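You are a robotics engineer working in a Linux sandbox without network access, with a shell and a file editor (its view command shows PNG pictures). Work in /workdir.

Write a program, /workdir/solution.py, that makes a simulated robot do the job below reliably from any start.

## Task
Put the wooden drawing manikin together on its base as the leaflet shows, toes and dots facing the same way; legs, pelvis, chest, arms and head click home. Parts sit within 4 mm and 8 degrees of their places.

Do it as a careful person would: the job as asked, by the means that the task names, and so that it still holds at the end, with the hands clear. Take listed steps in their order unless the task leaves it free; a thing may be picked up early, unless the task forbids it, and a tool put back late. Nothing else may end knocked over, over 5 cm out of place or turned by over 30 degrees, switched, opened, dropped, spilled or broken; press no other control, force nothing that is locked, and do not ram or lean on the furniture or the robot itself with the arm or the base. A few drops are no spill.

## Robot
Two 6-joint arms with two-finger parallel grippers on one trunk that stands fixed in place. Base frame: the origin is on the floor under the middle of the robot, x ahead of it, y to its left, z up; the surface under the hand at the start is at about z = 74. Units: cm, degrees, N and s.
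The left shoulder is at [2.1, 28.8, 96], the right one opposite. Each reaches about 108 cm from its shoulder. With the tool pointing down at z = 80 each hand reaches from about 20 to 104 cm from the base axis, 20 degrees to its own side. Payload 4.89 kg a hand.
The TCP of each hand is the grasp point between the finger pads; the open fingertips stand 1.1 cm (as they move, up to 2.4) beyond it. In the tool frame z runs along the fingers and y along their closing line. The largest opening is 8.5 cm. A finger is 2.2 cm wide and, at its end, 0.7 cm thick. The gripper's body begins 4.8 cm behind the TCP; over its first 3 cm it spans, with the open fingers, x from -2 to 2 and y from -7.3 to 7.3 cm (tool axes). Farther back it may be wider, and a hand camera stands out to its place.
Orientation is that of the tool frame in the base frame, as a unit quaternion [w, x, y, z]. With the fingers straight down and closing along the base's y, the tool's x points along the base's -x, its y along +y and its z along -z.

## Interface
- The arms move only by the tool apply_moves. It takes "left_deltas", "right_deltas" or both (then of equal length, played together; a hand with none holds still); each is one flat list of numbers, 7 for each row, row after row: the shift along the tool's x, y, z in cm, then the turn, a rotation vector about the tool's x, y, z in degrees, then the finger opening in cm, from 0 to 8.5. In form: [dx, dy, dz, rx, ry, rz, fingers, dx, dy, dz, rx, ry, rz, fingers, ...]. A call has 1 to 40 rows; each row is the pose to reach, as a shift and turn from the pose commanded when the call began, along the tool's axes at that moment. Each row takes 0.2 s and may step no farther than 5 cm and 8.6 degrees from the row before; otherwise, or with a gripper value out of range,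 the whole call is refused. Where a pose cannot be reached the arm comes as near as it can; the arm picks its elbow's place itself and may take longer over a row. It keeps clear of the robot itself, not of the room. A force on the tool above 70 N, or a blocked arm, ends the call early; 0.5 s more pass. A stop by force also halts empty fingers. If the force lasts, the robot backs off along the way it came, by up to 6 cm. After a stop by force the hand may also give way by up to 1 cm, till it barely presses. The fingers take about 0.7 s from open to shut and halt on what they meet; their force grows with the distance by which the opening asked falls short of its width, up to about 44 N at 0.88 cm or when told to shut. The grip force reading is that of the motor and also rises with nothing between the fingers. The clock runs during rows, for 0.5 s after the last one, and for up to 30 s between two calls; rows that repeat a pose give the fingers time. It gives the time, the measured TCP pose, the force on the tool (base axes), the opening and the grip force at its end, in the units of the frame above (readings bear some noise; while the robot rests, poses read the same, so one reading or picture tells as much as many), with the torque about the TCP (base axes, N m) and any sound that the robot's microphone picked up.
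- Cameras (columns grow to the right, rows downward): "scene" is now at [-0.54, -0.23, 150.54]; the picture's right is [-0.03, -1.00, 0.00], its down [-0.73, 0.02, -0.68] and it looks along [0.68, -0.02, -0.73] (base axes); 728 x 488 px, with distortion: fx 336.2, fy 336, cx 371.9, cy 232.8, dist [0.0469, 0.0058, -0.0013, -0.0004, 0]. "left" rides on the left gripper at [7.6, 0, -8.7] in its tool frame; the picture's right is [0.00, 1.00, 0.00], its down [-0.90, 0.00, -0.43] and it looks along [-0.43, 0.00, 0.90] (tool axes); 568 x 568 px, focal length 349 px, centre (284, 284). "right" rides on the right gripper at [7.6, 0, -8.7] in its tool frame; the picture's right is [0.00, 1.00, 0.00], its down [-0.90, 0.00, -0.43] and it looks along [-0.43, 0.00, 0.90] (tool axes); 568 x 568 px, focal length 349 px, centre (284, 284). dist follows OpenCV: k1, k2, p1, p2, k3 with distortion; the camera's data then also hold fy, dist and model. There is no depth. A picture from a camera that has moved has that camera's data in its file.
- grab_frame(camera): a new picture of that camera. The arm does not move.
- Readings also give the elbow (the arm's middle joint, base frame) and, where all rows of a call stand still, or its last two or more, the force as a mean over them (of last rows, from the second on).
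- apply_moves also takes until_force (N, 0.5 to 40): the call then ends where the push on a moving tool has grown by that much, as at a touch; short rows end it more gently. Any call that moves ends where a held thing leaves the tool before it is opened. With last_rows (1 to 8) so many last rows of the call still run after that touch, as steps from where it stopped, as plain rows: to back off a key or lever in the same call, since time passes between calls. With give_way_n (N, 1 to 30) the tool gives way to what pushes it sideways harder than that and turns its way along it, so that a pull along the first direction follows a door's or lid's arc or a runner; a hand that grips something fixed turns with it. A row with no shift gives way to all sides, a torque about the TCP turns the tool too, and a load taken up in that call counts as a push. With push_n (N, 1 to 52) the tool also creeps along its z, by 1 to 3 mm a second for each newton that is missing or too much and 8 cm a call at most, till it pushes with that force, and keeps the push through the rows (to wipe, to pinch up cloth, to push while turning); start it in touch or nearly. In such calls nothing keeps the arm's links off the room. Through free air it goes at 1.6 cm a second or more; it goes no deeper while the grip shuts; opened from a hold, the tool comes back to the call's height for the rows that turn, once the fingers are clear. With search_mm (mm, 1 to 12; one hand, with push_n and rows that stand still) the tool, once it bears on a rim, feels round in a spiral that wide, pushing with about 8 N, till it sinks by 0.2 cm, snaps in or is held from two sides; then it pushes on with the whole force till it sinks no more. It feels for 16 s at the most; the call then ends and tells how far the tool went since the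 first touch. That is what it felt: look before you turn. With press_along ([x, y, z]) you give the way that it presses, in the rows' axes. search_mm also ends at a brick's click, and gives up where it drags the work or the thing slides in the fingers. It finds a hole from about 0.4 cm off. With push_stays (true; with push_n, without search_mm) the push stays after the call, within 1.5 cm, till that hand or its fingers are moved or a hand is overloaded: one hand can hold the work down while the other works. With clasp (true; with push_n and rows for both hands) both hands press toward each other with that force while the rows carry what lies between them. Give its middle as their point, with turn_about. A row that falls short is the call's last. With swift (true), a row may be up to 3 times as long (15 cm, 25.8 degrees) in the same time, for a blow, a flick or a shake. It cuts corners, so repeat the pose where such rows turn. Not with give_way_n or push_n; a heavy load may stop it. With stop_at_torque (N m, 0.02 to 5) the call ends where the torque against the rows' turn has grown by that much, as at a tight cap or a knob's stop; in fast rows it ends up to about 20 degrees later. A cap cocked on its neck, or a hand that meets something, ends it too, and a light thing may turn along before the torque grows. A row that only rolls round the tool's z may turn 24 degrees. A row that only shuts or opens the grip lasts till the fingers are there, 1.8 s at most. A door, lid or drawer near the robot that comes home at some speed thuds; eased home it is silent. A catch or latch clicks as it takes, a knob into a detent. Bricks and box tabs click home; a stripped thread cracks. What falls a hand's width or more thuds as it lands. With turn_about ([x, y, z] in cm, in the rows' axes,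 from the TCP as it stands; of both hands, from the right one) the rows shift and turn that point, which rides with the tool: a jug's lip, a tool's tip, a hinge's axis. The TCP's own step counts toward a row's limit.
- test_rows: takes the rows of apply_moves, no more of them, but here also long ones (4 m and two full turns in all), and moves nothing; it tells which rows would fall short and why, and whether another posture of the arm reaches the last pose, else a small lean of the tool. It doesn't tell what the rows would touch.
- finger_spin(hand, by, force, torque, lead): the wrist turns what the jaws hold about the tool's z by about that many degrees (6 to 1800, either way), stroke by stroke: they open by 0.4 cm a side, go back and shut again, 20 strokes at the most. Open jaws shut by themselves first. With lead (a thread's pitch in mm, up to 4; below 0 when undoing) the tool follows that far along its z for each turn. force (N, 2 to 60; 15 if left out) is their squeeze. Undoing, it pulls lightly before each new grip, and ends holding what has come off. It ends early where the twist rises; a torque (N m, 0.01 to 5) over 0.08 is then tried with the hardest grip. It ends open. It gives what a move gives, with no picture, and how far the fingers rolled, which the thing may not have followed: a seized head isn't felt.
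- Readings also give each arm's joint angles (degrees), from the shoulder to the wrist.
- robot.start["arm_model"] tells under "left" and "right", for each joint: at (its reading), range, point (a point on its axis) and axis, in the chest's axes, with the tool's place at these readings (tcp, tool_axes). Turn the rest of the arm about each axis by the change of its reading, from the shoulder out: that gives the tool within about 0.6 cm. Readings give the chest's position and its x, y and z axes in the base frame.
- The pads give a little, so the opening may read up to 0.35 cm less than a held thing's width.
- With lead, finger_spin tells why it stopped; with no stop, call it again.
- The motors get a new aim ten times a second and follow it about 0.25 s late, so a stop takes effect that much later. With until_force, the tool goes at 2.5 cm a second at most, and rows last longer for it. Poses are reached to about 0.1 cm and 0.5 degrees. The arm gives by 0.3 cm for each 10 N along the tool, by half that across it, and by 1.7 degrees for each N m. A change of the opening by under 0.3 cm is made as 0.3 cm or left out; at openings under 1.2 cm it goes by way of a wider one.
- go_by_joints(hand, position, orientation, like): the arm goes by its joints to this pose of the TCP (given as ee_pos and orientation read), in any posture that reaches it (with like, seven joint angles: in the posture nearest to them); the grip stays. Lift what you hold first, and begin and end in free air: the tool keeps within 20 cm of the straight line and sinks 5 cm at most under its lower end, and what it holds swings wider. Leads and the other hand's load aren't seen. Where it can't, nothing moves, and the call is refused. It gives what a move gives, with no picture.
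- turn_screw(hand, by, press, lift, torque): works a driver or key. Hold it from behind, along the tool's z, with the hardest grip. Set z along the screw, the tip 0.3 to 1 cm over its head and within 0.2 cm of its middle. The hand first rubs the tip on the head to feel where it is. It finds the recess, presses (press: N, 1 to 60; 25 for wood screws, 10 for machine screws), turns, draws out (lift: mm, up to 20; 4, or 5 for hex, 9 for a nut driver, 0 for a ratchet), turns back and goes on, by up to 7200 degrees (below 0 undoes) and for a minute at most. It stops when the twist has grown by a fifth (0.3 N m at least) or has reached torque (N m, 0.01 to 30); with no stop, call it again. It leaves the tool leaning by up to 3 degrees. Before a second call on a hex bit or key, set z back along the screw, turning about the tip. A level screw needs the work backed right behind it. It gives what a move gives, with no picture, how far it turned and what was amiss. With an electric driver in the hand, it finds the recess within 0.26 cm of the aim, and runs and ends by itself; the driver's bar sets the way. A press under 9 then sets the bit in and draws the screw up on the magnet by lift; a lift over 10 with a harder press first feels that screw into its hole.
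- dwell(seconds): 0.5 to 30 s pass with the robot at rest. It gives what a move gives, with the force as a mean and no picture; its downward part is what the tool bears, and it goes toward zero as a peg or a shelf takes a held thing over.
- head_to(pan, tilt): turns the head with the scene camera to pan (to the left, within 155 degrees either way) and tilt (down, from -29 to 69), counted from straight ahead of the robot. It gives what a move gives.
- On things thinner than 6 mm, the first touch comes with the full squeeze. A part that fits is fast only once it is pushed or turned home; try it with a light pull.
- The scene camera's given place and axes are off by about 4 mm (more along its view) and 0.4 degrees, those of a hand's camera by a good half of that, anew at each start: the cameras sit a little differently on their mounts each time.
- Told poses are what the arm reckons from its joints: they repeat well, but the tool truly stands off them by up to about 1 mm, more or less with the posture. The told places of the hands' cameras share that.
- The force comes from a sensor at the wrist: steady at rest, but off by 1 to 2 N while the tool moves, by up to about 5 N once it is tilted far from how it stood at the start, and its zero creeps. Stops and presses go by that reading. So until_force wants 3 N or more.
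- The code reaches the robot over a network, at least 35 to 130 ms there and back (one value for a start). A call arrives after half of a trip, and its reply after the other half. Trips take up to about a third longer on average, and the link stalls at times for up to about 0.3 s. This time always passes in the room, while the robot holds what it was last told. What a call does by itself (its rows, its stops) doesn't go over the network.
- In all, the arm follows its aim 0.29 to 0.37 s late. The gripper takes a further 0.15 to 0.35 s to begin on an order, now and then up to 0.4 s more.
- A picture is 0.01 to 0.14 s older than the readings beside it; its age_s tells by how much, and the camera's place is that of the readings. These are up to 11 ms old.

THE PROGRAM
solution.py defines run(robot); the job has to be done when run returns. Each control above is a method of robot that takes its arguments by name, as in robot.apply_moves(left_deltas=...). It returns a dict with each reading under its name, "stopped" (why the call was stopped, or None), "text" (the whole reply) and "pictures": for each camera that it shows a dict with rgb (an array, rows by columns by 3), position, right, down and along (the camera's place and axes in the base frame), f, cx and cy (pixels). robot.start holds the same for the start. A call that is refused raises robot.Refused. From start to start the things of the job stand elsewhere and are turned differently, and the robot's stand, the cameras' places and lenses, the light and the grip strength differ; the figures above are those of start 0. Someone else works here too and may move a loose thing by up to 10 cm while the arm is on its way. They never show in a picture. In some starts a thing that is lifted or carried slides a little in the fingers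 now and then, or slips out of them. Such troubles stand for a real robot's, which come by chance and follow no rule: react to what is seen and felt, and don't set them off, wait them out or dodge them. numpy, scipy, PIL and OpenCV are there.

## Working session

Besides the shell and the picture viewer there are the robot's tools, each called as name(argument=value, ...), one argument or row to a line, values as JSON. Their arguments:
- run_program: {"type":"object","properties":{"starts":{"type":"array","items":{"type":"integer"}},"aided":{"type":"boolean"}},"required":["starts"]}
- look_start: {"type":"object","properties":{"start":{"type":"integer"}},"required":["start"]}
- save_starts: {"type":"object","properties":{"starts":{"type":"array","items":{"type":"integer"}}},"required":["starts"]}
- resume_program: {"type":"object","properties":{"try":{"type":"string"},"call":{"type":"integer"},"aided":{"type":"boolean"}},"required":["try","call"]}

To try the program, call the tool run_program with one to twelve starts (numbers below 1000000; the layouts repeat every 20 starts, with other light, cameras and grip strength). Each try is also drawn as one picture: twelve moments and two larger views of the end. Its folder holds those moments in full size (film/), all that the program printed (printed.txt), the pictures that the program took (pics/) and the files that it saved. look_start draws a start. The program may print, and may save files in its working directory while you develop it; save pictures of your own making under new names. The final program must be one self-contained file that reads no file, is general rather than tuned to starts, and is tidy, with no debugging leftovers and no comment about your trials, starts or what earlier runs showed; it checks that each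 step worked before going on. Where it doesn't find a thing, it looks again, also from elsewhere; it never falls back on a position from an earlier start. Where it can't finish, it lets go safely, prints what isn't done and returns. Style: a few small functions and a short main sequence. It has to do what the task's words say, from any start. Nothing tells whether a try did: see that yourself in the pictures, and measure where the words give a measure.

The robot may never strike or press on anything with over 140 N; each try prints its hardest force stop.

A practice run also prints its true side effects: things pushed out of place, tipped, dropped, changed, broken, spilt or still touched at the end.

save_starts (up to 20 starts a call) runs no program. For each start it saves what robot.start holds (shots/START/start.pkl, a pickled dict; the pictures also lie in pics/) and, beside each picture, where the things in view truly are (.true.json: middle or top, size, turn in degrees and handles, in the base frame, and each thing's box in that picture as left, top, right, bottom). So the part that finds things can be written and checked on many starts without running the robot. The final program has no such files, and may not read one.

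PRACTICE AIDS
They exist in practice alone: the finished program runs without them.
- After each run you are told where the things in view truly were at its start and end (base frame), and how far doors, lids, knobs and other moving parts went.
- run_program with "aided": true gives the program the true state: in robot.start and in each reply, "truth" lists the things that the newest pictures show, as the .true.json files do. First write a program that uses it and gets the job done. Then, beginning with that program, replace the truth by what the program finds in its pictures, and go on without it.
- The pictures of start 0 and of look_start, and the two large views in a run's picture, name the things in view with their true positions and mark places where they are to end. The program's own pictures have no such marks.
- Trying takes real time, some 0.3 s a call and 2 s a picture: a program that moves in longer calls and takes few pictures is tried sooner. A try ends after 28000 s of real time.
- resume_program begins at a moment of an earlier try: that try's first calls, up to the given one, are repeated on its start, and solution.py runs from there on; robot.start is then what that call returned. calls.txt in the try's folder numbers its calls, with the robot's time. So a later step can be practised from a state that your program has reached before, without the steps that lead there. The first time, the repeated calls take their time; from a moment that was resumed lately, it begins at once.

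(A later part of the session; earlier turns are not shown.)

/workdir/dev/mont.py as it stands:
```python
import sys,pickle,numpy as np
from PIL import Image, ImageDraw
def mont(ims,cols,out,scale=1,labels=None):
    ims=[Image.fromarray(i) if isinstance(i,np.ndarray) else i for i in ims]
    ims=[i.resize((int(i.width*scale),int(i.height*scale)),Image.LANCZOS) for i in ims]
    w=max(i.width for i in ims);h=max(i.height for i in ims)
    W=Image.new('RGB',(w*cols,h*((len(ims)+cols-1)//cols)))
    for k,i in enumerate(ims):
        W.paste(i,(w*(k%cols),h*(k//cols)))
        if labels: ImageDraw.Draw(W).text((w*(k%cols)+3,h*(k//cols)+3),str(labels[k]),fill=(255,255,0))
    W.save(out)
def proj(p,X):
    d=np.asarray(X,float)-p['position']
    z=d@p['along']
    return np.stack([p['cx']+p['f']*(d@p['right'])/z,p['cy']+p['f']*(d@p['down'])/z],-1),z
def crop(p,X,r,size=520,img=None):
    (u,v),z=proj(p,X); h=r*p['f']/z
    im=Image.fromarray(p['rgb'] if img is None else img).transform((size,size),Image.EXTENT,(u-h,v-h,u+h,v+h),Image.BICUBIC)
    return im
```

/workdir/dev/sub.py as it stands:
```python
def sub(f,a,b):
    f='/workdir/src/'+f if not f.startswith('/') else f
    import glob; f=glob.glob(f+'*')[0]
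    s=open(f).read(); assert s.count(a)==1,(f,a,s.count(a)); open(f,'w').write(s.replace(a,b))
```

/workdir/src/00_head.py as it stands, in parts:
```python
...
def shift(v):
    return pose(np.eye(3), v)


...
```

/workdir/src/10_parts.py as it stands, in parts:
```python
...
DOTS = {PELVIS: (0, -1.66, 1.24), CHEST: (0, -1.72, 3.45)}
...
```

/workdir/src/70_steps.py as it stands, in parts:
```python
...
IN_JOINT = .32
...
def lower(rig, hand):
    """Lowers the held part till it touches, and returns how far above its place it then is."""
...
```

```bash
cd /workdir && cat src/50_find.py src/60_plan.py; cat dev/dbg.py dev/log.py dev/mk.sh dev/common.py dev/zoom.py dev/ms.py dev/resume.py
```

```text
# ---------------------------------------------------------------- finding things

def wood_masks(view):
    """The pixels of pale wood and of stained wood, told by their tint against what lies round them."""
    ground = cv2.medianBlur(view.rgb[4::8, 4::8].astype(np.uint8), 35)
    ground = cv2.resize(ground, view.rgb.shape[1::-1]).astype(np.float32)
    r, g, b = np.log((cv2.GaussianBlur(view.rgb, (0, 0), .8) + 10) / (ground + 10)).transpose(2, 0, 1)
    stained = cv2.medianBlur(((r - b > .25) & (r - g > .08 + .5 * (g - b))).astype(np.uint8), 7) > 0
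    return (r - b + .5 * g > .26) & ~stained, stained


def paper_mask(view):
    """The pixels of large white sheets, with the drawings on them."""
    darkest = cv2.GaussianBlur(view.rgb, (0, 0), 1).min(2)
    white = (darkest > 1.55 * np.median(darkest[:400:4, ::4])) & (warmth(view.rgb) < np.median(warmth(view.rgb)) + .32)
    sheets = np.zeros(white.shape, np.uint8)
    for patch in patches(white):
        if patch.sum() > 45 * (view.focal / (view.camera[2, 3] - TABLE)) ** 2:
            paint(sheets, np.argwhere(patch)[:, ::-1].copy(), 1)
    return sheets > 0


def patches(mask):
    solid = cv2.morphologyEx(mask.astype(np.uint8), cv2.MORPH_OPEN, None)
    count, labels, stats, _ = cv2.connectedComponentsWithStats(solid)
    return [labels == k for k in range(1, count) if stats[k, cv2.CC_STAT_AREA] > 150]


def cover(view, pieces, at=np.eye(4), grow=0):
    """The pixels in which these pieces show, without their pins and holes."""
    image = np.zeros(view.rgb.shape[:2], np.uint8)
    for stuff, points in view.facing(pieces, at):
        if stuff != STEEL:
            paint(image, view.pixels(points), int(stuff != HOLE))
    return cv2.dilate(image, None, iterations=grow) > 0


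def guesses(view, patch, parts):
    """The parts and resting poses whose shapes are most like a patch of the picture."""
    centre = np.argwhere(patch).mean(0)[::-1]
    spot = view.on_plane(centre, TABLE + 1.2)
    scale = 5 * apply(inv(view.camera), spot)[2] / view.focal
    image = cv2.warpAffine(patch.astype(np.float32), np.c_[np.eye(2) * scale, 80 - centre * scale], (160, 160))
    ranked = []
    for part, rest in ((part, rest) for part in parts for rest in part.rests):
        half, tries = int(part.radius * 6.5) + 3, []
        for yaw in range(0, 360, 12):
            at = shift(spot - 1.2 * UP) @ turn(UP, yaw) @ rest
            shape = np.zeros((2 * half, 2 * half), np.float32)
            for points in (points for stuff, points in part.pieces if stuff != STEEL):
                paint(shape, (view.pixels(apply(at, points)) - centre) * scale + half, 1)
            if not .25 < shape.sum() / (image.sum() + 1) < 2:
                break
            _, shared, _, corner = cv2.minMaxLoc(cv2.matchTemplate(image, shape, cv2.TM_CCORR))
            moved = view.on_plane(centre + (np.array(corner) + half - 80) / scale, spot[2]) - spot
            tries.append((shared / (shape.sum() + image.sum() - shared), part, shift(moved) @ at))
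        ranked += [b for a, b, c in zip(tries[-1:] + tries, tries, tries[1:] + tries) if b[0] >= max(a[0], c[0])]
    ranked.sort(key=lambda guess: -guess[0])
    return [(part, at) for k, (_, part, at) in enumerate(ranked)
            if sum(p is part and np.allclose(T[2], at[2]) for _, p, T in ranked[:k]) < 2][:10]


def sight_parts(view, done, base):
    """Which loose parts lie where in a picture, as (certainty, body), with so many parts done on a base at this pose."""
    taken = [cover(view, part.pieces, base @ part.place, 4) for part in ORDER[:done]]
    todo, found = patches(wood_masks(view)[0] & ~np.any(taken + [cover(view, view.fingers), paper_mask(view)], 0)), []
    while todo:
        patch, rated = todo.pop(), []
        for body in (Body(part, at, LYING) for part, at in guesses(view, patch, ORDER[done:])):
            fit([body], [view], (8, 5, 3, 2, 2))
            shape = cover(view, body.part.pieces, body.at)
            steepness = unit(view.camera[:3, 3] - body.guess[:3, 3])[2]
            rated.append(((body.match * steepness) ** .5 * (shape & patch).sum() / (shape | patch).sum(), body))
        certainty, body = max(rated, key=lambda pair: pair[0], default=(0, None))
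        if certainty > .4 and body.match > .55:
            found.append((certainty, body))
            todo += patches(patch & ~cover(view, body.part.pieces, body.at, 2))
    return found


def sight_base(view, done):
    """Where a picture shows the base, as (certainty, body): empty pockets are dark, and the parts on it are pale."""
    pale = [p for part in ORDER[:done] for p in apply(part.place, part.skin[::20])]
    dark = [leg.place[:3, 3] + [0, y, .6] for leg in ORDER[done:2] for y in np.linspace(-2.8, .6, 12)]

    def contrast(at):
        return pick_out(view.rgb, view.pixels(apply(at, pale + dark))).sum(1) @ np.repeat([1, -1], [len(pale), len(dark)])

    found = []
    for patch in patches(wood_masks(view)[1]):
        for _, at in guesses(view, patch, [BASE])[:1]:
            disc = Body(BASE, at, STANDING)
            fit([disc], [view])
            body = Body(figure_of(done), max((disc.at @ turn(UP, yaw) for yaw in range(0, 360, 3)), key=contrast), STANDING)
            fit([body], [view], (5, 3, 2, 2))
            shape = cover(view, BASE.pieces[:1], body.at)
            whole = view.inside(view.pixels(apply(body.at, BASE.skin))).mean()
            found.append((body.match ** .5 * whole * (shape & patch).sum() / (shape | patch).sum(), body))
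    return found


def right_way_round(part, at, views):
    """The pose of a block, turned about if its dot shows on the back or is missing on the front."""
    def evidence(T):
        dot = apply(T, DOTS[part])
        marks = apply(T, np.array([0 * X, X, -X, UP, -UP]) * .65 + DOTS[part])
        shades = [pick_out(view.rgb, view.pixels(marks)).sum(1) for view in views
                  if unit(dot - view.camera[:3, 3]) @ T[:3, 1] > .3]
        return sum(.7 - shade[0] / np.median(shade) for shade in shades)
    return max((at, at @ turn(UP, 180)), key=evidence) if part in DOTS else at


# ---------------------------------------------------------------- choosing grips and spots

HOVER = 1.2
FACING = -112
Way = namedtuple("Way", "hand hold spin")


def holds(at, grip, floor):
    """Tool poses, in a part's axes, that grip it where it lies with the fingertips just clear of the floor."""
    point, grain = apply(at, grip.point), at[:3, :3] @ unit(grip.grain)
    line = heading(at[:3, 0]) if abs(grain[2]) > .7 else heading(grain) + 90
    height = point[2] - floor - .2
    for lean, spin in product(sorted(range(-70, 71, 5), key=abs), (90, -90)):
        axes = turn(UP, line + spin) @ turn(Y, lean) @ frame(Y, -UP, 0)
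        sin, cos = abs(axes[2, 0]), abs(axes[2, 2])
        from_side = min(1.1, height / (2 * sin + 1e-6))
        from_tip = min(1.5, (height - from_side * sin) / cos)
        on_pad = [np.sign(axes[2, 0]) * (from_side - 1.1), 0, fingertip(grip.width) - from_tip]
        yield inv(at) @ shift(point) @ axes @ inv(shift(on_pad))


def part_holds(part, at):
    floor = max(TABLE, apply(at, part.skin)[:, 2].min())
    spins = range(0, 180, 30) if part.is_round and abs(at[2, 2]) > .7 else [0]
    found = [turn(UP, spin) @ hold for spin in spins for hold in holds(at @ turn(UP, spin), part.grip, floor)]
    return sorted(found, key=lambda hold: (at @ hold)[2, 2])


def base_holds():
    """Tool poses, in the base's axes, with one finger in a pocket and the other, a little lower, on the rim."""
    for roll, grip in product((8, 13), POCKET_GRIPS):
        side = np.sign(grip.point[0])
        wall = shift([2.38 * side, 0, 1.25])
        for hold in holds(np.eye(4), grip, 1.08):
            yield wall @ turn(Y, roll * side) @ inv(wall) @ hold


def can_work(hand, gap, tool, opening, way_out):
    """Whether the hand fits at a pose, and can leave it by this shift."""
    stops = [joints_for(hand, T, 5) for T in (tool, shift(way_out) @ tool)]
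    return all(q is not None for q in stops) and all(gap(q, hand_balls(opening)) > .25 for q in stops)


def ways_home(rig, part, at):
    """The ways in which a part that rests as in this pose can be put on the figure, best first."""
    rooms, width, options = {hand: rig.room(hand, part) for hand in SIDE}, part.grip.width, []
    home, spins = rig.base @ part.place, [turn(UP, spin) for spin in range(0, 360, 60 if part.is_round else 360)]
    for hold, spin, hand in product(part_holds(part, at), spins, SIDE):
        tool = home @ spin @ hold
        misses = np.abs(np.subtract(part.slopes, np.degrees(np.arctan2(-tool[2, 2], norm(tool[:2, 2])))))
        camera_sees_figure = hold[0 if part is BENT_ARM else 2, 0] < -.3
        if (misses.min() < 5 and camera_sees_figure and SIDE[hand] * tool[1, 2] < .5
                and can_work(hand, rooms[hand], tool, width, (part.entry + HOVER) * UP)
                and can_work(hand, rooms[hand], tool, width, -4 * tool[:3, 2])):
            cost = misses.argmin() + misses.min() / 50 + (at @ hold)[2, 2] + SIDE[hand] * tool[1, 2] / 2
            options.append((cost, Way(hand, hold, spin)))
    return [way for _, way in sorted(options, key=lambda option: option[0])]


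def reach_test(rig, part):
    """A function that tells which of some ways can be taken with the part lying at a given pose."""
    rooms = {hand: rig.room(hand, part, berth=3) for hand in SIDE}

    def reachable(ways, at, width=part.grip.width):
        return (way for way in ways if can_work(way.hand, rooms[way.hand], at @ way.hold, width + 2, 5 * UP))
    return reachable


def foresee(rig, part):
    """A copy of the rig in which things stand as they will when it is this part's turn."""
    later = copy(rig)
    later.done = ORDER.index(part)
    later.loose = {p: at for p, at in rig.loose.items() if p in ORDER[later.done:]}
    return later


def free_spots(rig, part, at, keep_clear=()):
    """Poses on the table to which a part could be moved, the roomiest and nearest first."""
    things = [(p, T) for p, T in rig.things().items() if p is not part] + list(keep_clear)
    others = cKDTree(np.vstack([apply(T, p.skin[::5])[:, :2] for p, T in things]))
    foot = np.r_[apply(at, part.middle)[:2], apply(at, part.skin)[:, 2].min()]
    spots = []
    for x, y, spin in product(range(56, 90, 3), range(-42, 43, 3), range(-180, 180, 30)):
        new = shift([x, y, TABLE]) @ turn(UP, spin) @ shift(-foot) @ at
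        skin = apply(new, part.skin[::13])[:, :2]
        room = others.query(skin)[0].min() if np.all(rig.work_area.find_simplex(skin) >= 0) else 0
        if room > 2:
            spots.append((norm([x, y] - foot[:2]) / 20 + abs(spin) / 180 - min(room, 6), new))
    return [new for _, new in sorted(spots, key=lambda spot: spot[0])]


def base_track(start, goal):
    """Poses along which the base is slid to its goal and then turned."""
    way, angle = (goal - start)[:3, 3] * [1, 1, 0], heading((inv(start) @ goal)[:3, 0])
    return ([shift(way * share) @ start for share in np.linspace(0, 1, int(norm(way)) + 2)]
            + [shift(way) @ start @ turn(UP, a) for a in np.linspace(0, angle, int(abs(angle) / 5) + 2)])


def in_the_way(rig, goal):
    """The loose parts that the base would come near on its way to the goal."""
    track = cKDTree([T[:2, 3] for T in base_track(rig.base, goal)])
    return [part for part, at in rig.loose.items() if track.query(apply(at, part.skin[::3])[:, :2])[0].min() < 9]


def base_goal(rig):
    """A pose of the base at which both hands can work on the figure, with the fewest parts in the way."""
    def cost(goal):
        x, y = goal[:2, 3]
        near_edge = sum(rig.work_area.find_simplex([[x - 2, y], [x - 5, y]]) < 0)
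        return 40 * near_edge + 10 * len(in_the_way(rig, goal)) + norm([x - 73, (y - 3) / 2])
    return min((shift([x, y, TABLE]) @ turn(UP, FACING + 90) for x in range(64, 80) for y in range(-3, 15)), key=cost)


def meetings(rig, part, giver, taker):
    """Poses in the air over the table at which a part can pass from one hand to the other."""
    gap = rig.room(giver.hand, part)
    for z, y, x, yaw in product((7, 13, 20), (18, -18, 26, -26, 0), (76, 70), (65, 50, 115)):
        at = shift([x, y * SIDE[taker.hand], TABLE + z]) @ turn(UP, yaw * SIDE[giver.hand])
        if can_work(giver.hand, gap, at @ giver.hold, 8.5, 8 * at[:3, 0]):
            beside = rig.room(taker.hand, part, joints_for(giver.hand, at @ giver.hold))
            if can_work(taker.hand, beside, at @ taker.hold, 8.5, -9 * at[:3, 0]):
                yield at


# ======== dev only
import pickle, time
np.set_printoptions(suppress=True, precision=3, linewidth=160)
TRUE = {'manikin base': BASE, 'straight leg': STRAIGHT_LEG, 'bent leg': BENT_LEG, 'pelvis block': PELVIS, 'waist ball': WAIST, 'chest block': CHEST,
        'straight arm': STRAIGHT_ARM, 'bent arm': BENT_ARM, 'manikin head': HEAD}
def truth_pose(t):
    n = t['name']; ti = t['tilt']
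    R = turn(UP, t['yaw']) @ (turn(Y, ti) if n == 'straight leg' else turn(Y, -ti) if n == 'bent leg' else turn(X, -ti) if 'arm' in n else turn(X, ti))
    return shift(t['centre']) @ R @ shift(-TRUE[n].middle)
def overlay(view, bodies, size=568, zoom=True):
    rows = outline(view, bodies)
    if not len(rows): return cv2.resize(view.rgb.astype(np.uint8), (size, size))
    q = view.pixels(rows[:, :3]); off = edge_offsets(view, rows, 2)
    lo, hi = (q.min(0), q.max(0)) if zoom else (np.zeros(2), np.full(2, 528.)); c = (lo + hi) / 2; s = size / ((hi - lo).max() + 40)
    im = cv2.warpAffine(view.rgb.astype(np.uint8), np.array([[s, 0, size / 2 - s * c[0]], [0, s, size / 2 - s * c[1]]]), (size, size), flags=cv2.INTER_CUBIC)
    for _, f in view.fingers:
        h = cv2.convexHull(view.pixels(f).astype(np.float32))[:, 0]
        cv2.polylines(im, [np.round((h - c) * s + size / 2).astype(np.int32)], True, (0, 120, 255))
    for p, o in zip(q, off): cv2.circle(im, tuple(int(x) for x in np.round((p - c) * s + size / 2)), 1, (0, 255, 0) if abs(o) < 1.5 else (255, 0, 0), -1)
    return im
def tw(T):
    v = untwist(T); return '[%.2f %.2f %.2f | %.1f %.1f %.1f]' % (*v[:3], *np.degrees(v[3:]))
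def truth(rig, cam='scene'):
    return {TRUE[t['name']]: t for t in rig.robot.grab_frame(camera=cam)['truth'] if t['name'] in TRUE}
def say(rig, hand, tag=''):
    r = rig.reading
    print(tag, 't', r['time_s'], rig.tool(hand)[:3, 3], 'F', r[hand + '_contact_force'], 'T', r[hand + '_wrist_torque'], 'w', rig.opening(hand), 'g', r[hand + '_grasp_force'], 'stop', (r['stopped'] or '')[:18], {k: v for k, v in r.items() if 'sound' in k or 'heard' in k})
LOG = []
def debug(tag, views, bodies, extra=None):
    n = len(LOG)
    print(n, tag, *[f"{b.part.name} m={b.match:.2f} d={tw(inv(b.guess) @ b.at @ b.pivot)}" for b in bodies[:1]], *[f"{b.match:.2f}" for b in bodies[1:]], '' if extra is None else tw(extra))
    LOG.append(tag)
    pickle.dump(dict(tag=tag, views=[dict(vars(v), rgb=v.rgb.astype(np.uint8)) for v in views], done=[k for k in range(9) for b in bodies if b.part is figure_of(k)], bodies=[(b.part.name, b.guess @ inv(b.pivot), b.at) for b in bodies]), open(f'd{n:03d}.pkl', 'wb'))
    cv2.imwrite(f'd{n:03d}.jpg', np.hstack([overlay(v, bodies, 500) for v in views])[..., ::-1])
def checkpoint(rig, tag):
    name = lambda d: {p.name: v for p, v in d.items()}
    print('=====', tag, 'robot time', rig.reading['time_s'], 'cpu', round(time.process_time()))
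    pickle.dump(dict(t=rig.reading['time_s'], loose=name(rig.loose), base=rig.base, done=rig.done, mount_error=rig.mount_error, leaflets=rig.leaflets, asked=rig.asked,
                     work=None if rig.work_area is None else rig.work_area.points), open(f'ck_{tag.replace(" ", "_")}.pkl', 'wb'))
def restore(rig):
    if 'STATE' not in globals(): return False
    import base64
    s = pickle.loads(base64.b64decode(STATE)); P = {p.name: p for p in TRUE.values()}
    rig.loose = {P[n]: v for n, v in s['loose'].items()}; rig.base, rig.done = s['base'], s['done']
    rig.mount_error, rig.leaflets, rig.asked, rig.work_area = s['mount_error'], s['leaflets'], s['asked'], Delaunay(s['work'])
    return True
SKIP_PRESS = []
import builtins
def print(*a):
    with open('log.txt', 'a') as f: builtins.print(*a, file=f)
    if str(a[0]).startswith(('Trouble', 'The man', 'Not done')): builtins.print(*a)
#!/bin/bash
cd /workdir; cat src/*.py "$@" > solution.py; python3 -m py_compile solution.py
import glob,sys,json
sys.path.insert(0,'/workdir/dev')
for f in sorted(glob.glob('/workdir/src/*.py'))+['/workdir/dev/dbg.py']: exec(compile(open(f).read(),f,'exec'))
from mont import mont
def load(i):
    d={}
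    for f in glob.glob(f'/workdir/shots/{i%20}/pics/*.true.json'):
        j=json.load(open(f))
        for t in (j if isinstance(j,list) else j.get('things',[])): d[t['name']]=t
    return {TRUE[n]:truth_pose(t) for n,t in d.items() if n in TRUE}
def mkview(d):
    v=View.__new__(View); v.__dict__.update(d); v.rgb=v.rgb.astype(np.float32); return v
def mkrig(i=5):
    class R: start=pickle.load(open(f'/workdir/shots/{i%20}/start.pkl','rb'))
    return Rig(R)
SURVEYS={int(f.split('start')[1].split('/')[0]):f for f in sorted(glob.glob('/workdir/runs/011_*/survey.pkl'))}
from PIL import Image
PARTS={p.name:p for p in TRUE.values()}
def rec(r,n):
    d=pickle.load(open(glob.glob(f'/workdir/runs/{r}/d{int(n):03d}.pkl')[0],'rb'))
    P=dict(PARTS,figure=figure_of(d['done'][0]) if d.get('done') else BASE)
    return [mkview(v) for v in d['views']],[(P[n],g,at) for n,g,at in d['bodies']]
def show(ims,c=3,s=1,labels=None): mont([Image.fromarray(np.asarray(i).astype(np.uint8)) for i in ims],c,'/workdir/pics/m.png',s,labels)
# zoom.py RUN half n... : overlays round the joint of the first body
exec(open('/workdir/dev/common.py').read())
def zoomed(v,bodies,c,half,size=500,dots=True):
    c0=v.pixels(c); s=size/(2*half*v.focal/norm(c-v.camera[:3,3]))
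    im=cv2.warpAffine(v.rgb.astype(np.uint8),np.array([[s,0,size/2-s*c0[0]],[0,s,size/2-s*c0[1]]]),(size,size),flags=cv2.INTER_CUBIC)
    rows=outline(v,bodies)
    if dots and len(rows):
        for p,o in zip(v.pixels(rows[:,:3]),edge_offsets(v,rows,2)): cv2.circle(im,tuple(int(x) for x in np.round((p-c0)*s+size/2)),1,(0,255,0) if abs(o)<1 else (255,0,0),-1)
    return im
if __name__=='__main__':
    ims=[]
    for n in sys.argv[3:]:
        V,B=rec(sys.argv[1],n); bodies=[Body(p,at,FIXED) for p,_,at in B]
        print(n,[tw(b.at) for b in bodies])
        ims+=[zoomed(v,bodies,(bodies[0].at@bodies[0].part.joint)[:3,3]-UP*.5,float(sys.argv[2]),600) for v in V]
    show(ims,2)
import sys,glob
sys.path.insert(0,'/workdir/dev')
from PIL import Image
d=glob.glob('/workdir/runs/'+sys.argv[1]+'*')[0]; ims=[]
for a in sys.argv[2:]:
    for n in (range(int(a.split('-')[0]),int(a.split('-')[1])+1) if '-' in a else [int(a)]):
        im=Image.open(f'{d}/d{n:03d}.jpg'); h=im.height
        ims+=[(n,im.crop((k*h,0,k*h+h,h))) for k in range(im.width//h)]
from mont import mont
c=min(len(ims),4 if len(ims)>6 else 3)
mont([i for _,i in ims],c,'/workdir/pics/m.png',.75 if c==4 else 1,[n for n,_ in ims])
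# usage: resume.py RUN TAG  -> appends STATE to solution.py and prints the call number
import sys,glob,pickle,base64
d=glob.glob('/workdir/runs/'+sys.argv[1]+'*')[0]; b=open(f'{d}/ck_{sys.argv[2]}.pkl','rb').read(); t=pickle.loads(b)['t']
open('/workdir/solution.py','a').write('\nSTATE = %r\n'%base64.b64encode(b))
print(d,[l for l in open(d+'/calls.txt') if l.split()[1]==str(t)])
```

```bash
cd /workdir && ls runs/016_start6 | head -5; ls runs/016_start6 | tail -20; awk '/===== head/{f=1} f' runs/016_start6/log.txt | cut -c1-230 | head -60
```

```text
calls.txt
ck_bent_arm.pkl
ck_bent_leg.pkl
ck_chest.pkl
ck_head.pkl
d093.jpg
d093.pkl
d094.jpg
d094.pkl
d095.jpg
d095.pkl
d096.jpg
d096.pkl
d097.jpg
d097.pkl
d098.jpg
d098.pkl
d099.jpg
d099.pkl
film
film.png
log.txt
pics
printed.txt
solution.py
===== head robot time 746.8 cpu 115
56 examine head m=1.00 d=[0.00 0.01 -0.09 | -2.3 -2.1 0.1] 1.00 
57 before grip head m=1.00 d=[-0.10 -0.07 -0.00 | -0.2 0.3 -0.0] 
gripped t 777.1 [62.9   0.24 76.67] F [-0.7, 1.1, 0.0] T [-0.12, -0.08, -0.11] w 2.83 g 35.4 stop  {}
58 held head m=0.98 d=[0.08 0.11 -0.03 | -0.3 0.4 -0.8] 0.92 [0.09 -0.08 0.10 | -0.6 -0.5 0.6]
59 held head m=0.92 d=[-0.06 0.01 0.07 | -1.4 -0.8 0.1] 0.63 [-0.04 -0.09 -0.04 | -0.9 -0.9 0.9]
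   off [0.00 0.03 0.89 | -1.1 -1.0 -1.6]
60 held head m=0.85 d=[0.00 0.04 -0.00 | 0.6 0.1 -0.2] 0.64 [0.01 -0.00 -0.02 | 0.4 0.5 -0.1]
   off [-0.00 0.04 0.01 | 0.4 0.4 -0.3]
touch h=0.71 t 801.0 [ 75.03   8.16 104.98] F [2.4, 0.5, 3.1] T [0.15, 0.08, -0.14] w 2.83 g 35.9 stop stopped in row 9 ( {}
touch h=0.50 t 807.9 [ 75.01   8.14 104.77] F [2.4, 0.2, 3.1] T [0.18, 0.08, -0.17] w 2.83 g 36.0 stop stopped in row 6 ( {}
61 held head m=0.86 d=[-0.05 0.05 0.01 | 0.4 -0.6 0.0] 0.19 [-0.01 -0.08 -0.02 | -0.3 0.7 0.3]
Trouble: the figure is not where it was
62 survey head m=0.00 d=[-0.00 0.00 -0.00 | 0.0 -0.0 -0.0] 0.00 
63 survey head m=0.00 d=[-0.00 0.00 -0.00 | 0.0 -0.0 -0.0] 0.00 
64 survey head m=0.00 d=[-0.00 0.00 -0.00 | 0.0 -0.0 -0.0] 0.00 
===== head robot time 928.9 cpu 131
65 examine head m=1.00 d=[-0.00 0.01 -0.07 | 0.5 -0.0 -0.1] 1.00 
66 before grip head m=1.00 d=[-0.17 0.03 0.01 | -0.2 0.3 0.2] 
gripped t 958.4 [64.2  -6.42 76.77] F [0.3, 0.8, -0.2] T [-0.08, 0.01, -0.04] w 2.83 g 36.0 stop  {}
67 held head m=1.00 d=[0.10 0.01 0.01 | -0.3 -0.0 0.1] 0.91 [0.08 0.03 0.05 | -0.1 -0.1 -0.3]
68 held head m=0.91 d=[-0.04 -0.09 0.11 | -1.1 -0.2 -0.1] 0.65 [-0.12 -0.01 -0.01 | -0.4 -0.9 0.6]
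   off [-0.04 0.00 1.03 | -0.5 -0.7 -1.5]
69 held head m=0.86 d=[-0.03 0.07 0.00 | 0.6 -0.6 0.0] 0.65 [0.02 -0.06 -0.04 | -0.2 0.8 0.2]
   off [-0.04 0.09 -0.01 | 1.0 -0.4 0.0]
touch h=0.69 t 978.6 [ 75.51   9.83 104.87] F [2.3, -0.3, 2.4] T [0.2, 0.1, -0.18] w 2.83 g 36.0 stop stopped in row 9 ( {}
touch h=0.59 t 985.3 [ 75.48   9.84 104.77] F [2.6, -0.3, 1.7] T [0.16, 0.1, -0.18] w 2.83 g 35.4 stop stopped in row 4 ( {}
70 held head m=0.86 d=[0.02 -0.07 0.02 | 0.0 -0.7 -0.0] 0.64 [-0.06 0.03 0.03 | -0.4 0.3 0.5]
   off [0.05 -0.05 1.06 | 0.9 -1.4 -1.6]
71 held head m=0.85 d=[-0.01 0.06 -0.01 | 1.8 -0.1 0.1] 0.63 [-0.01 -0.03 -0.04 | 0.3 1.7 -0.5]
   off [-0.05 0.11 -0.05 | 1.9 0.5 0.1]
72 held head m=0.85 d=[0.01 -0.00 -0.00 | 0.6 0.0 -0.1] 0.63 [-0.01 0.02 -0.00 | 0.2 0.6 -0.2]
   off [0.01 -0.00 -0.04 | 0.7 0.3 -0.1]
touch h=0.96 t 997.9 [ 75.47   9.96 105.06] F [1.9, 0.1, 3.4] T [0.17, 0.04, -0.13] w 2.83 g 35.9 stop stopped in row 6 ( {}
touch h=0.96 t 1004.6 [ 75.47  10.   105.05] F [2.2, -0.3, 4.0] T [0.11, 0.08, -0.16] w 2.83 g 35.9 stop stopped in row 4 ( {}
73 held head m=0.86 d=[-0.01 -0.02 0.01 | 0.8 -0.9 -0.0] 0.64 [-0.05 -0.01 0.01 | -0.3 1.1 0.4]
   off [0.09 -0.09 1.09 | 4.4 -1.4 -1.8]
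74 held head m=0.76 d=[0.01 0.02 0.01 | 1.4 -0.4 0.1] 0.62 [-0.03 -0.00 -0.03 | 0.0 1.5 -0.2]
   off [-0.04 0.07 0.06 | 1.4 0.3 0.0]
touch h=0.74 t 1015.7 [ 75.56  10.16 104.75] F [2.7, -0.9, 1.9] T [0.27, 0.09, -0.25] w 2.83 g 35.5 stop stopped in row 8 ( {}
touch h=0.68 t 1022.2 [ 75.51  10.15 104.69] F [3.1, 0.3, 1.8] T [0.2, 0.09, -0.23] w 2.83 g 35.8 stop stopped in row 3 ( {}
75 held head m=0.87 d=[-0.02 -0.02 -0.00 | -1.4 0.5 0.1] 0.65 [0.02 -0.01 0.03 | -0.2 -1.4 0.1]
   off [0.07 0.11 1.14 | 4.4 -1.1 -1.2]
76 held head m=0.79 d=[0.04 0.04 -0.02 | 1.1 -0.4 -0.0] 0.63 [0.02 0.02 -0.02 | 0.1 1.1 -0.1]
   off [0.03 0.10 0.03 | 1.5 0.1 -0.2]
77 held head m=0.87 d=[-0.00 -0.00 -0.00 | 0.5 -0.4 -0.0] 0.62 [-0.02 -0.00 0.00 | -0.1 0.6 0.1]
   off [0.01 0.03 0.03 | 0.5 -0.2 -0.2]
touch h=0.93 t 1033.6 [ 75.45  10.01 104.96] F [2.8, 0.2, 3.1] T [0.2, 0.07, -0.21] w 2.83 g 35.7 stop stopped in row 6 ( {}
touch h=0.90 t 1040.3 [ 75.49  10.08 104.93] F [2.6, 0.7, 2.0] T [0.19, 0.07, -0.2] w 2.83 g 36.0 stop stopped in row 4 ( {}
78 held head m=0.86 d=[0.00 -0.03 0.04 | 0.0 0.2 -0.0] 0.64 [-0.05 0.02 -0.01 | 0.2 -0.1 -0.2]
   off [-0.06 0.05 1.12 | 6.1 -1.2 -1.2]
79 held head m=0.84 d=[0.00 0.03 -0.00 | 2.3 -0.9 -0.1] 0.62 [-0.05 -0.01 -0.03 | 0.1 2.5 -0.0]
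   off [-0.06 0.04 -0.01 | 2.4 0.4 -0.2]
80 held head m=0.91 d=[-0.02 -0.00 -0.00 | 0.7 -0.2 -0.2] 0.63 [-0.03 -0.01 0.01 | 0.2 0.8 0.0]
   off [0.03 0.01 0.02 | 0.9 0.3 0.0]
touch h=0.96 t 1052.7 [ 75.64  10.11 104.84] F [2.6, 0.0, 3.5] T [0.26, 0.04, -0.24] w 2.83 g 36.0 stop stopped in row 6 ( {}
touch h=0.56 t 1059.9 [ 75.59  10.2  104.44] F [2.6, 0.5, 2.2] T [0.16, 0.09, -0.24] w 2.83 g 35.6 stop stopped in row 7 ( {}
81 held head m=0.76 d=[0.03 -0.10 -0.02 | 2.1 -0.7 0.2] 0.10 [-0.11 0.07 0.06 | 0.1 2.2 -0.3]
Trouble: the figure is not where it was
82 survey head m=0.00 d=[0.00 -0.00 0.00 | 0.0 0.0 -0.0] 0.00 
```

```bash
cd /workdir && python3 dev/ms.py 016_start6 59-61
```

```text
(no output)
```

View /workdir/pics/m.png

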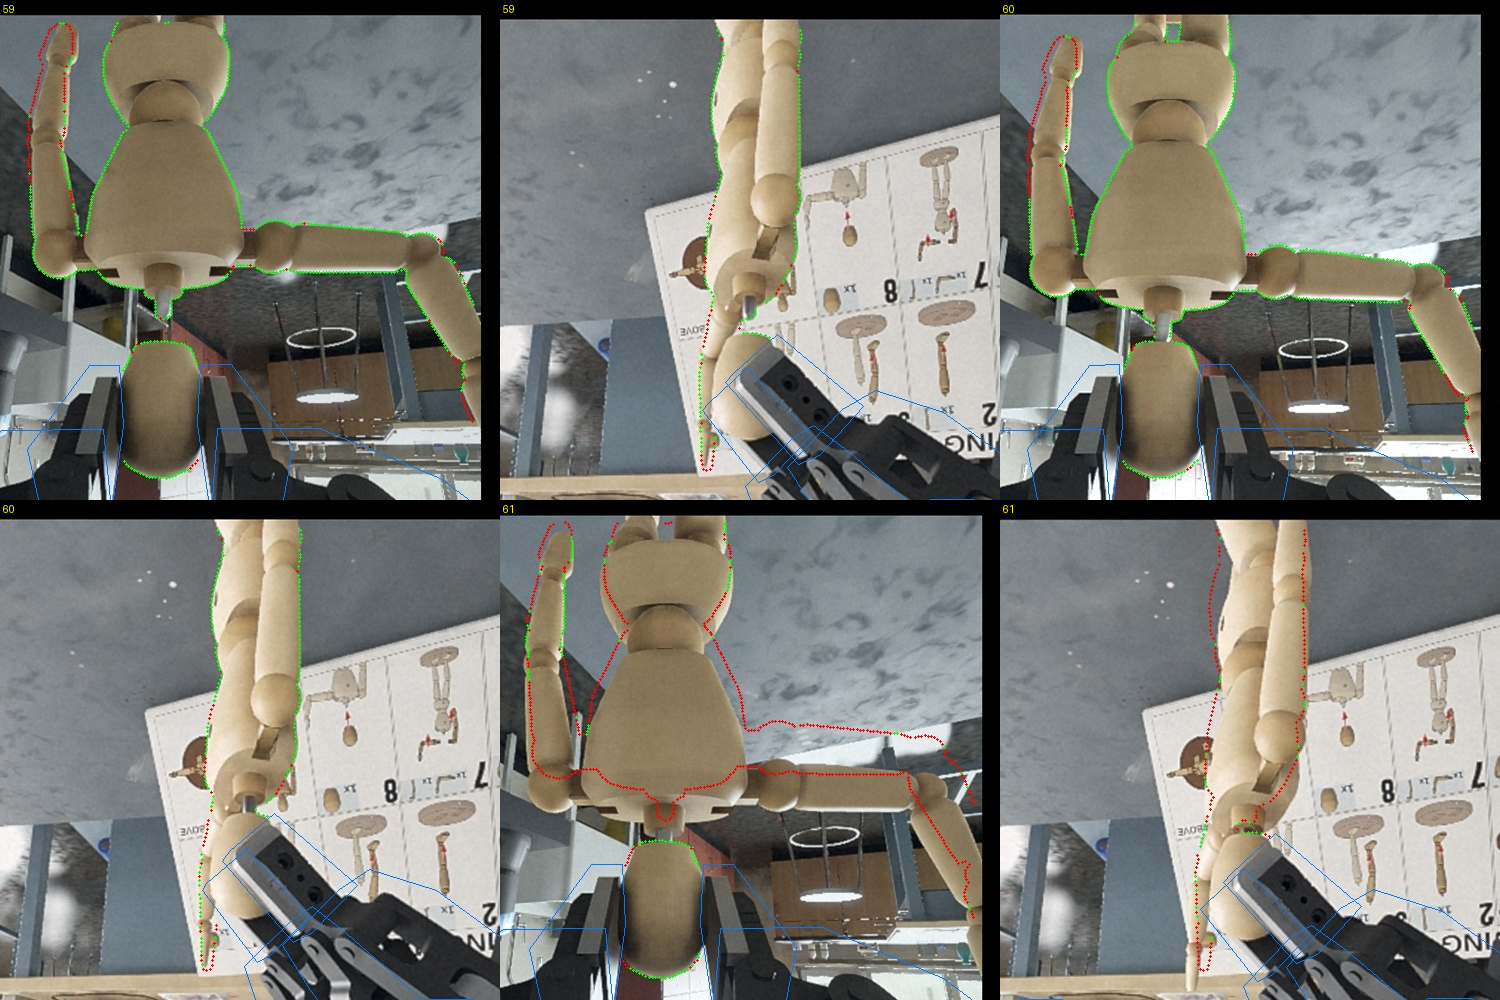

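```bash
cd /workdir && cat dev/sub.py && python3 - <<'E'
import sys; sys.path.insert(0,'dev')
from sub import sub
sub('10','''    entry: how far above its place it first meets them.
''','''    entry: how far above its place it first meets them; snug: how far above it a proper fit may begin to bind.
''')
sub('10','''                 is_round=False):
        self.name, self.pieces, self.place, self.entry = name, pieces, shift(place), entry''','''                 is_round=False, snug=.32):
        self.name, self.pieces, self.place, self.entry, self.snug = name, pieces, shift(place), entry, snug''')
sub('10','''(45, 35, 55, 25), is_round=True)
DOTS''','''(45, 35, 55, 25), is_round=True, snug=.75)
DOTS''')
sub('70','''IN_JOINT = .32


''','')
sub('70','''if lower(rig, hand) < IN_JOINT:''','''if lower(rig, hand) < part.snug:''')
sub('70','''(height := lower(rig, hand)) < IN_JOINT:''','''(height := lower(rig, hand)) < part.snug:''')
E
dev/mk.sh dev/dbg.py dev/log.py && python3 dev/resume.py 016_start6 head
```

```text
def sub(f,a,b):
    f='/workdir/src/'+f if not f.startswith('/') else f
    import glob; f=glob.glob(f+'*')[0]
    s=open(f).read(); assert s.count(a)==1,(f,a,s.count(a)); open(f,'w').write(s.replace(a,b))
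/workdir/runs/016_start6 ['585 1223.4 s apply_moves\n']
```

resume_program(
  try="016_start6",
  call=585,
)

```text
start 6: the program ran to its end; ended at 1317 s after 41 calls; force stops 0; side effects: none; picture: runs/017_start6/film.png
truly, at the start (base frame, cm): manikin base middle [77.1, 9.3, 74.9], turned 178.0 degrees; waist ball middle [75.6, 22.3, 74.9], turned -8.0 degrees; straight leg middle [61.9, -23.4, 75.1], turned -94.0 degrees; bent leg middle [64.8, 22.3, 75.1], turned -84.0 degrees; pelvis block middle [76.3, -6.6, 75.1], turned 82.0 degrees; chest block middle [63.6, 41.2, 75.7], turned 138.0 degrees; straight arm middle [77.8, 37.9, 74.7], turned -114.0 degrees; bent arm middle [83.7, -23.6, 74.6], turned -91.0 degrees; manikin head middle [64.0, 0.6, 75.4], turned -50.0 degrees
truly, at the end (base frame, cm): manikin base middle [75.5, 10.7, 74.9], turned -28.0 degrees; waist ball middle [75.9, 11.5, 93.7], turned 106.0 degrees; straight leg middle [76.7, 10.0, 83.0], turned -27.0 degrees; bent leg middle [73.6, 10.1, 83.0], turned -27.0 degrees; pelvis block middle [75.9, 11.5, 92.9], turned -29.0 degrees; chest block middle [75.9, 11.5, 98.4], turned -29.0 degrees; straight arm middle [72.8, 13.2, 93.9], turned -26.0 degrees; bent arm middle [81.4, 8.6, 102.4], turned -29.0 degrees; manikin head middle [75.9, 11.4, 103.1], turned 50.0 degrees; crayon box middle [68.0, 68.5, 74.8], turned 7.0 degrees
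truly, parts that move: red mailer right inner wall turns from 90 (shut) to 0 (open) degrees: 0 at the start, 0 to 0 on the way, 0 at the end; red mailer right wall top turns from 90 (shut) to 0 (open) degrees: -0 at the start, -0 to -0 on the way, -0 at the end; red mailer right outer wall turns from 90 (shut) to 0 (open) degrees: -0 at the start, -0 to -0 on the way, -0 at the end; red mailer right front ear turns from 90 (shut) to 0 (open) degrees: -0 at the start, -0 to -0 on the way, -0 at the end; red mailer right back ear turns from 90 (shut) to 0 (open) degrees: 0 at the start, 0 to 0 on the way, 0 at the end
The manikin is together.
```

```bash
cd /workdir && cat runs/017_start6/log.txt | cut -c1-230; grep -h sits runs/016_start*/log.txt
```

```text
===== head robot time 1226.1 cpu 1
0 examine head m=1.00 d=[-0.00 -0.00 -0.03 | 0.4 0.1 0.0] 1.00 
1 before grip head m=1.00 d=[-0.17 0.03 -0.01 | -0.1 0.1 0.2] 
gripped t 1253.8 [64.02 -6.43 76.76] F [-0.4, 1.0, -0.5] T [-0.08, -0.1, -0.09] w 2.83 g 35.7 stop  {}
2 held head m=0.97 d=[0.06 -0.06 0.02 | -0.1 -0.0 0.4] 0.87 [0.03 0.08 0.00 | 0.2 -0.0 -0.4]
3 held head m=0.92 d=[-0.09 -0.07 0.02 | -1.5 -0.3 -0.0] 0.65 [-0.05 -0.07 0.06 | -0.7 -1.2 0.7]
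   off [-0.06 -0.04 0.87 | -1.3 -1.0 -1.4]
4 held head m=0.89 d=[0.00 0.03 0.01 | 0.5 -0.3 -0.3] 0.63 [-0.00 -0.01 -0.03 | 0.1 0.6 0.2]
   off [-0.04 0.06 -0.03 | 0.4 0.1 -0.4]
touch h=0.73 t 1273.6 [ 76.52  12.59 105.05] F [2.1, 0.1, 2.0] T [0.14, 0.08, -0.15] w 2.83 g 35.5 stop stopped in row 8 ( {}
press 12 dz=-0.38 t 1277.1 [ 76.45  12.47 104.67] F [2.5, 0.1, 2.9] T [0.12, 0.1, -0.15] w 2.83 g 35.3 stop stopped in row 15  {}
press 16 dz=-0.53 t 1280.8 [ 76.36  12.34 104.52] F [1.7, 0.9, 15.4] T [0.03, 0.17, -0.16] w 2.83 g 35.9 stop  {}
press 20 dz=-1.08 t 1284.5 [ 76.35  12.23 103.97] F [1.9, 0.9, 23.9] T [-0.04, 0.21, -0.17] w 2.83 g 35.5 stop  {}
5 left head m=0.84 d=[0.01 -0.12 0.25 | 3.4 0.7 0.3] 0.70 
   sits [-0.03 -0.01 0.25 | 2.7 2.2 0.2] [75.47 10.57 74.05 | -0.0 0.1 -27.2]
press 12 dz=-0.20 t 1311.4 [ 76.04  11.44 107.44] F [0.4, 0.6, 0.1] T [-0.01, 0.07, 0.0] w 0.0 g 25.5 stop stopped in row 16  {'heard': 'snap'}
The manikin is together.
   sits [0.02 -0.09 -0.02 | 0.0 0.1 -0.1] [72.91 2.96 74.08 | -0.4 0.1 -21.8]
   sits [-0.01 -0.02 0.01 | -0.1 0.4 3.1] [73.01 2.98 74.05 | 0.3 -0.0 -22.8]
   sits [-0.04 -0.02 0.07 | -0.1 0.5 -1.5] [72.94 2.92 73.97 | 0.1 -0.1 -22.0]
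   sits [0.03 -0.02 0.02 | -0.3 -0.2 0.4] [72.92 2.90 74.02 | -0.1 0.0 -22.5]
   sits [0.01 -0.00 0.04 | -0.5 0.3 -0.6] [72.92 2.91 74.02 | -0.1 -0.1 -22.5]
   sits [0.01 -0.04 -0.00 | 0.4 1.5 0.2] [72.69 2.86 74.09 | -0.3 0.5 -23.3]
   sits [-0.00 0.06 0.01 | 0.4 -1.5 -1.7] [72.76 2.92 74.04 | -0.2 0.3 -23.0]
   sits [-0.01 -0.07 -0.02 | -0.4 0.0 0.6] [73.00 2.96 74.08 | 0.1 -0.1 -22.7]
   sits [0.01 -0.01 -0.00 | -0.1 0.2 1.5] [73.03 2.97 74.07 | 0.1 0.0 -23.3]
   sits [-0.08 0.01 0.01 | -0.1 1.0 -0.2] [73.00 2.92 74.05 | 0.0 -0.0 -22.9]
   sits [0.02 0.03 0.01 | 0.0 -0.0 -0.0] [73.01 2.88 74.04 | -0.1 -0.1 -23.4]
   sits [-0.00 -0.01 0.04 | -0.2 0.4 0.3] [73.02 2.92 74.03 | -0.2 -0.0 -23.1]
   sits [-0.01 -0.03 -0.02 | -0.1 1.5 -0.8] [73.00 2.90 74.04 | -0.0 0.1 -22.1]
   sits [0.02 -0.05 0.02 | -0.2 -1.4 -0.4] [73.03 2.91 74.02 | -0.0 -0.1 -22.8]
   sits [0.07 -0.11 -0.03 | -0.2 -0.0 -1.4] [74.10 6.22 74.10 | -0.1 -0.2 -22.2]
   sits [0.00 -0.02 -0.02 | -0.2 0.1 1.5] [74.16 6.19 74.07 | 0.2 0.1 -22.6]
   sits [-0.07 0.01 0.01 | 0.1 1.0 -0.4] [74.15 6.14 74.03 | -0.0 -0.1 -22.7]
   sits [0.02 0.02 0.01 | -0.3 0.2 0.1] [74.15 6.11 74.01 | -0.1 -0.1 -22.7]
   sits [-0.02 -0.04 0.03 | -1.0 0.4 2.4] [74.09 6.12 74.05 | -0.2 0.0 -22.7]
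   sits [-0.01 0.08 -0.01 | 0.1 1.6 0.0] [73.99 6.04 74.01 | -0.3 0.1 -23.7]
   sits [-0.01 -0.11 0.02 | 0.1 -1.6 1.7] [74.06 6.12 74.02 | -0.1 0.1 -23.2]
   sits [0.01 -0.08 -0.03 | -0.2 0.1 0.1] [73.03 2.93 74.09 | 0.1 -0.1 -21.8]
   sits [-0.01 -0.02 -0.00 | -0.1 0.2 1.3] [73.10 2.95 74.05 | 0.1 0.1 -22.4]
   sits [0.02 -0.00 -0.02 | -0.1 -0.8 -1.3] [73.09 2.94 74.06 | -0.1 0.0 -22.2]
   sits [-0.04 0.03 0.01 | 0.0 0.2 0.3] [73.05 2.86 74.05 | -0.2 0.0 -22.6]
   sits [-0.00 -0.00 0.02 | -0.0 0.3 -0.6] [73.10 2.90 74.06 | -0.2 -0.1 -22.3]
   sits [0.01 -0.00 -0.03 | 0.2 1.3 0.1] [73.01 2.83 74.03 | -0.1 0.1 -22.6]
   sits [-0.02 -0.03 0.03 | 0.4 -1.5 -0.3] [73.12 2.84 74.01 | -0.2 -0.1 -22.7]
   sits [0.01 -0.10 -0.02 | -0.2 -0.0 -0.7] [73.07 -0.80 74.11 | 0.3 -0.1 -22.2]
   sits [0.03 -0.04 -0.02 | -0.2 0.2 1.6] [73.15 -0.80 74.09 | 0.3 0.1 -23.0]
   sits [-0.09 0.02 0.02 | 0.1 0.3 0.1] [73.11 -0.86 74.04 | 0.2 0.1 -22.4]
   sits [-0.03 0.05 0.02 | -0.1 0.1 0.2] [73.09 -0.90 74.05 | -0.1 0.1 -22.7]
   sits [-0.01 -0.02 0.00 | 0.1 0.5 -0.8] [73.08 -0.85 74.09 | -0.2 0.1 -22.6]
   sits [-0.03 -0.03 -0.02 | 0.1 1.6 -0.6] [73.05 -0.86 74.04 | 0.1 0.2 -22.7]
   sits [-0.00 -0.04 -0.01 | -0.4 -1.1 -2.0] [73.22 -0.91 74.04 | -0.0 -0.1 -23.0]
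   sits [-0.02 -0.11 -0.01 | -0.4 0.1 0.5] [72.84 2.83 74.13 | 0.1 -0.1 -21.7]
   sits [0.02 -0.05 0.00 | -0.0 0.4 2.3] [72.95 2.83 74.11 | 0.1 -0.1 -22.6]
   sits [-0.09 -0.02 0.02 | -0.6 1.3 0.4] [72.66 2.31 74.08 | 0.1 -0.1 -22.0]
   sits [0.03 0.02 0.03 | 0.7 -0.2 -0.1] [72.62 2.21 74.07 | -0.0 0.0 -22.0]
   sits [0.00 0.04 0.05 | 0.2 0.2 0.3] [72.66 2.27 74.04 | -0.0 -0.1 -22.0]
   sits [0.03 -0.03 -0.01 | 0.2 1.2 -0.7] [72.59 2.26 74.08 | -0.1 0.1 -20.8]
   sits [-0.02 -0.01 0.02 | 0.6 -1.9 1.0] [72.44 2.24 74.06 | -0.1 0.3 -21.4]
```

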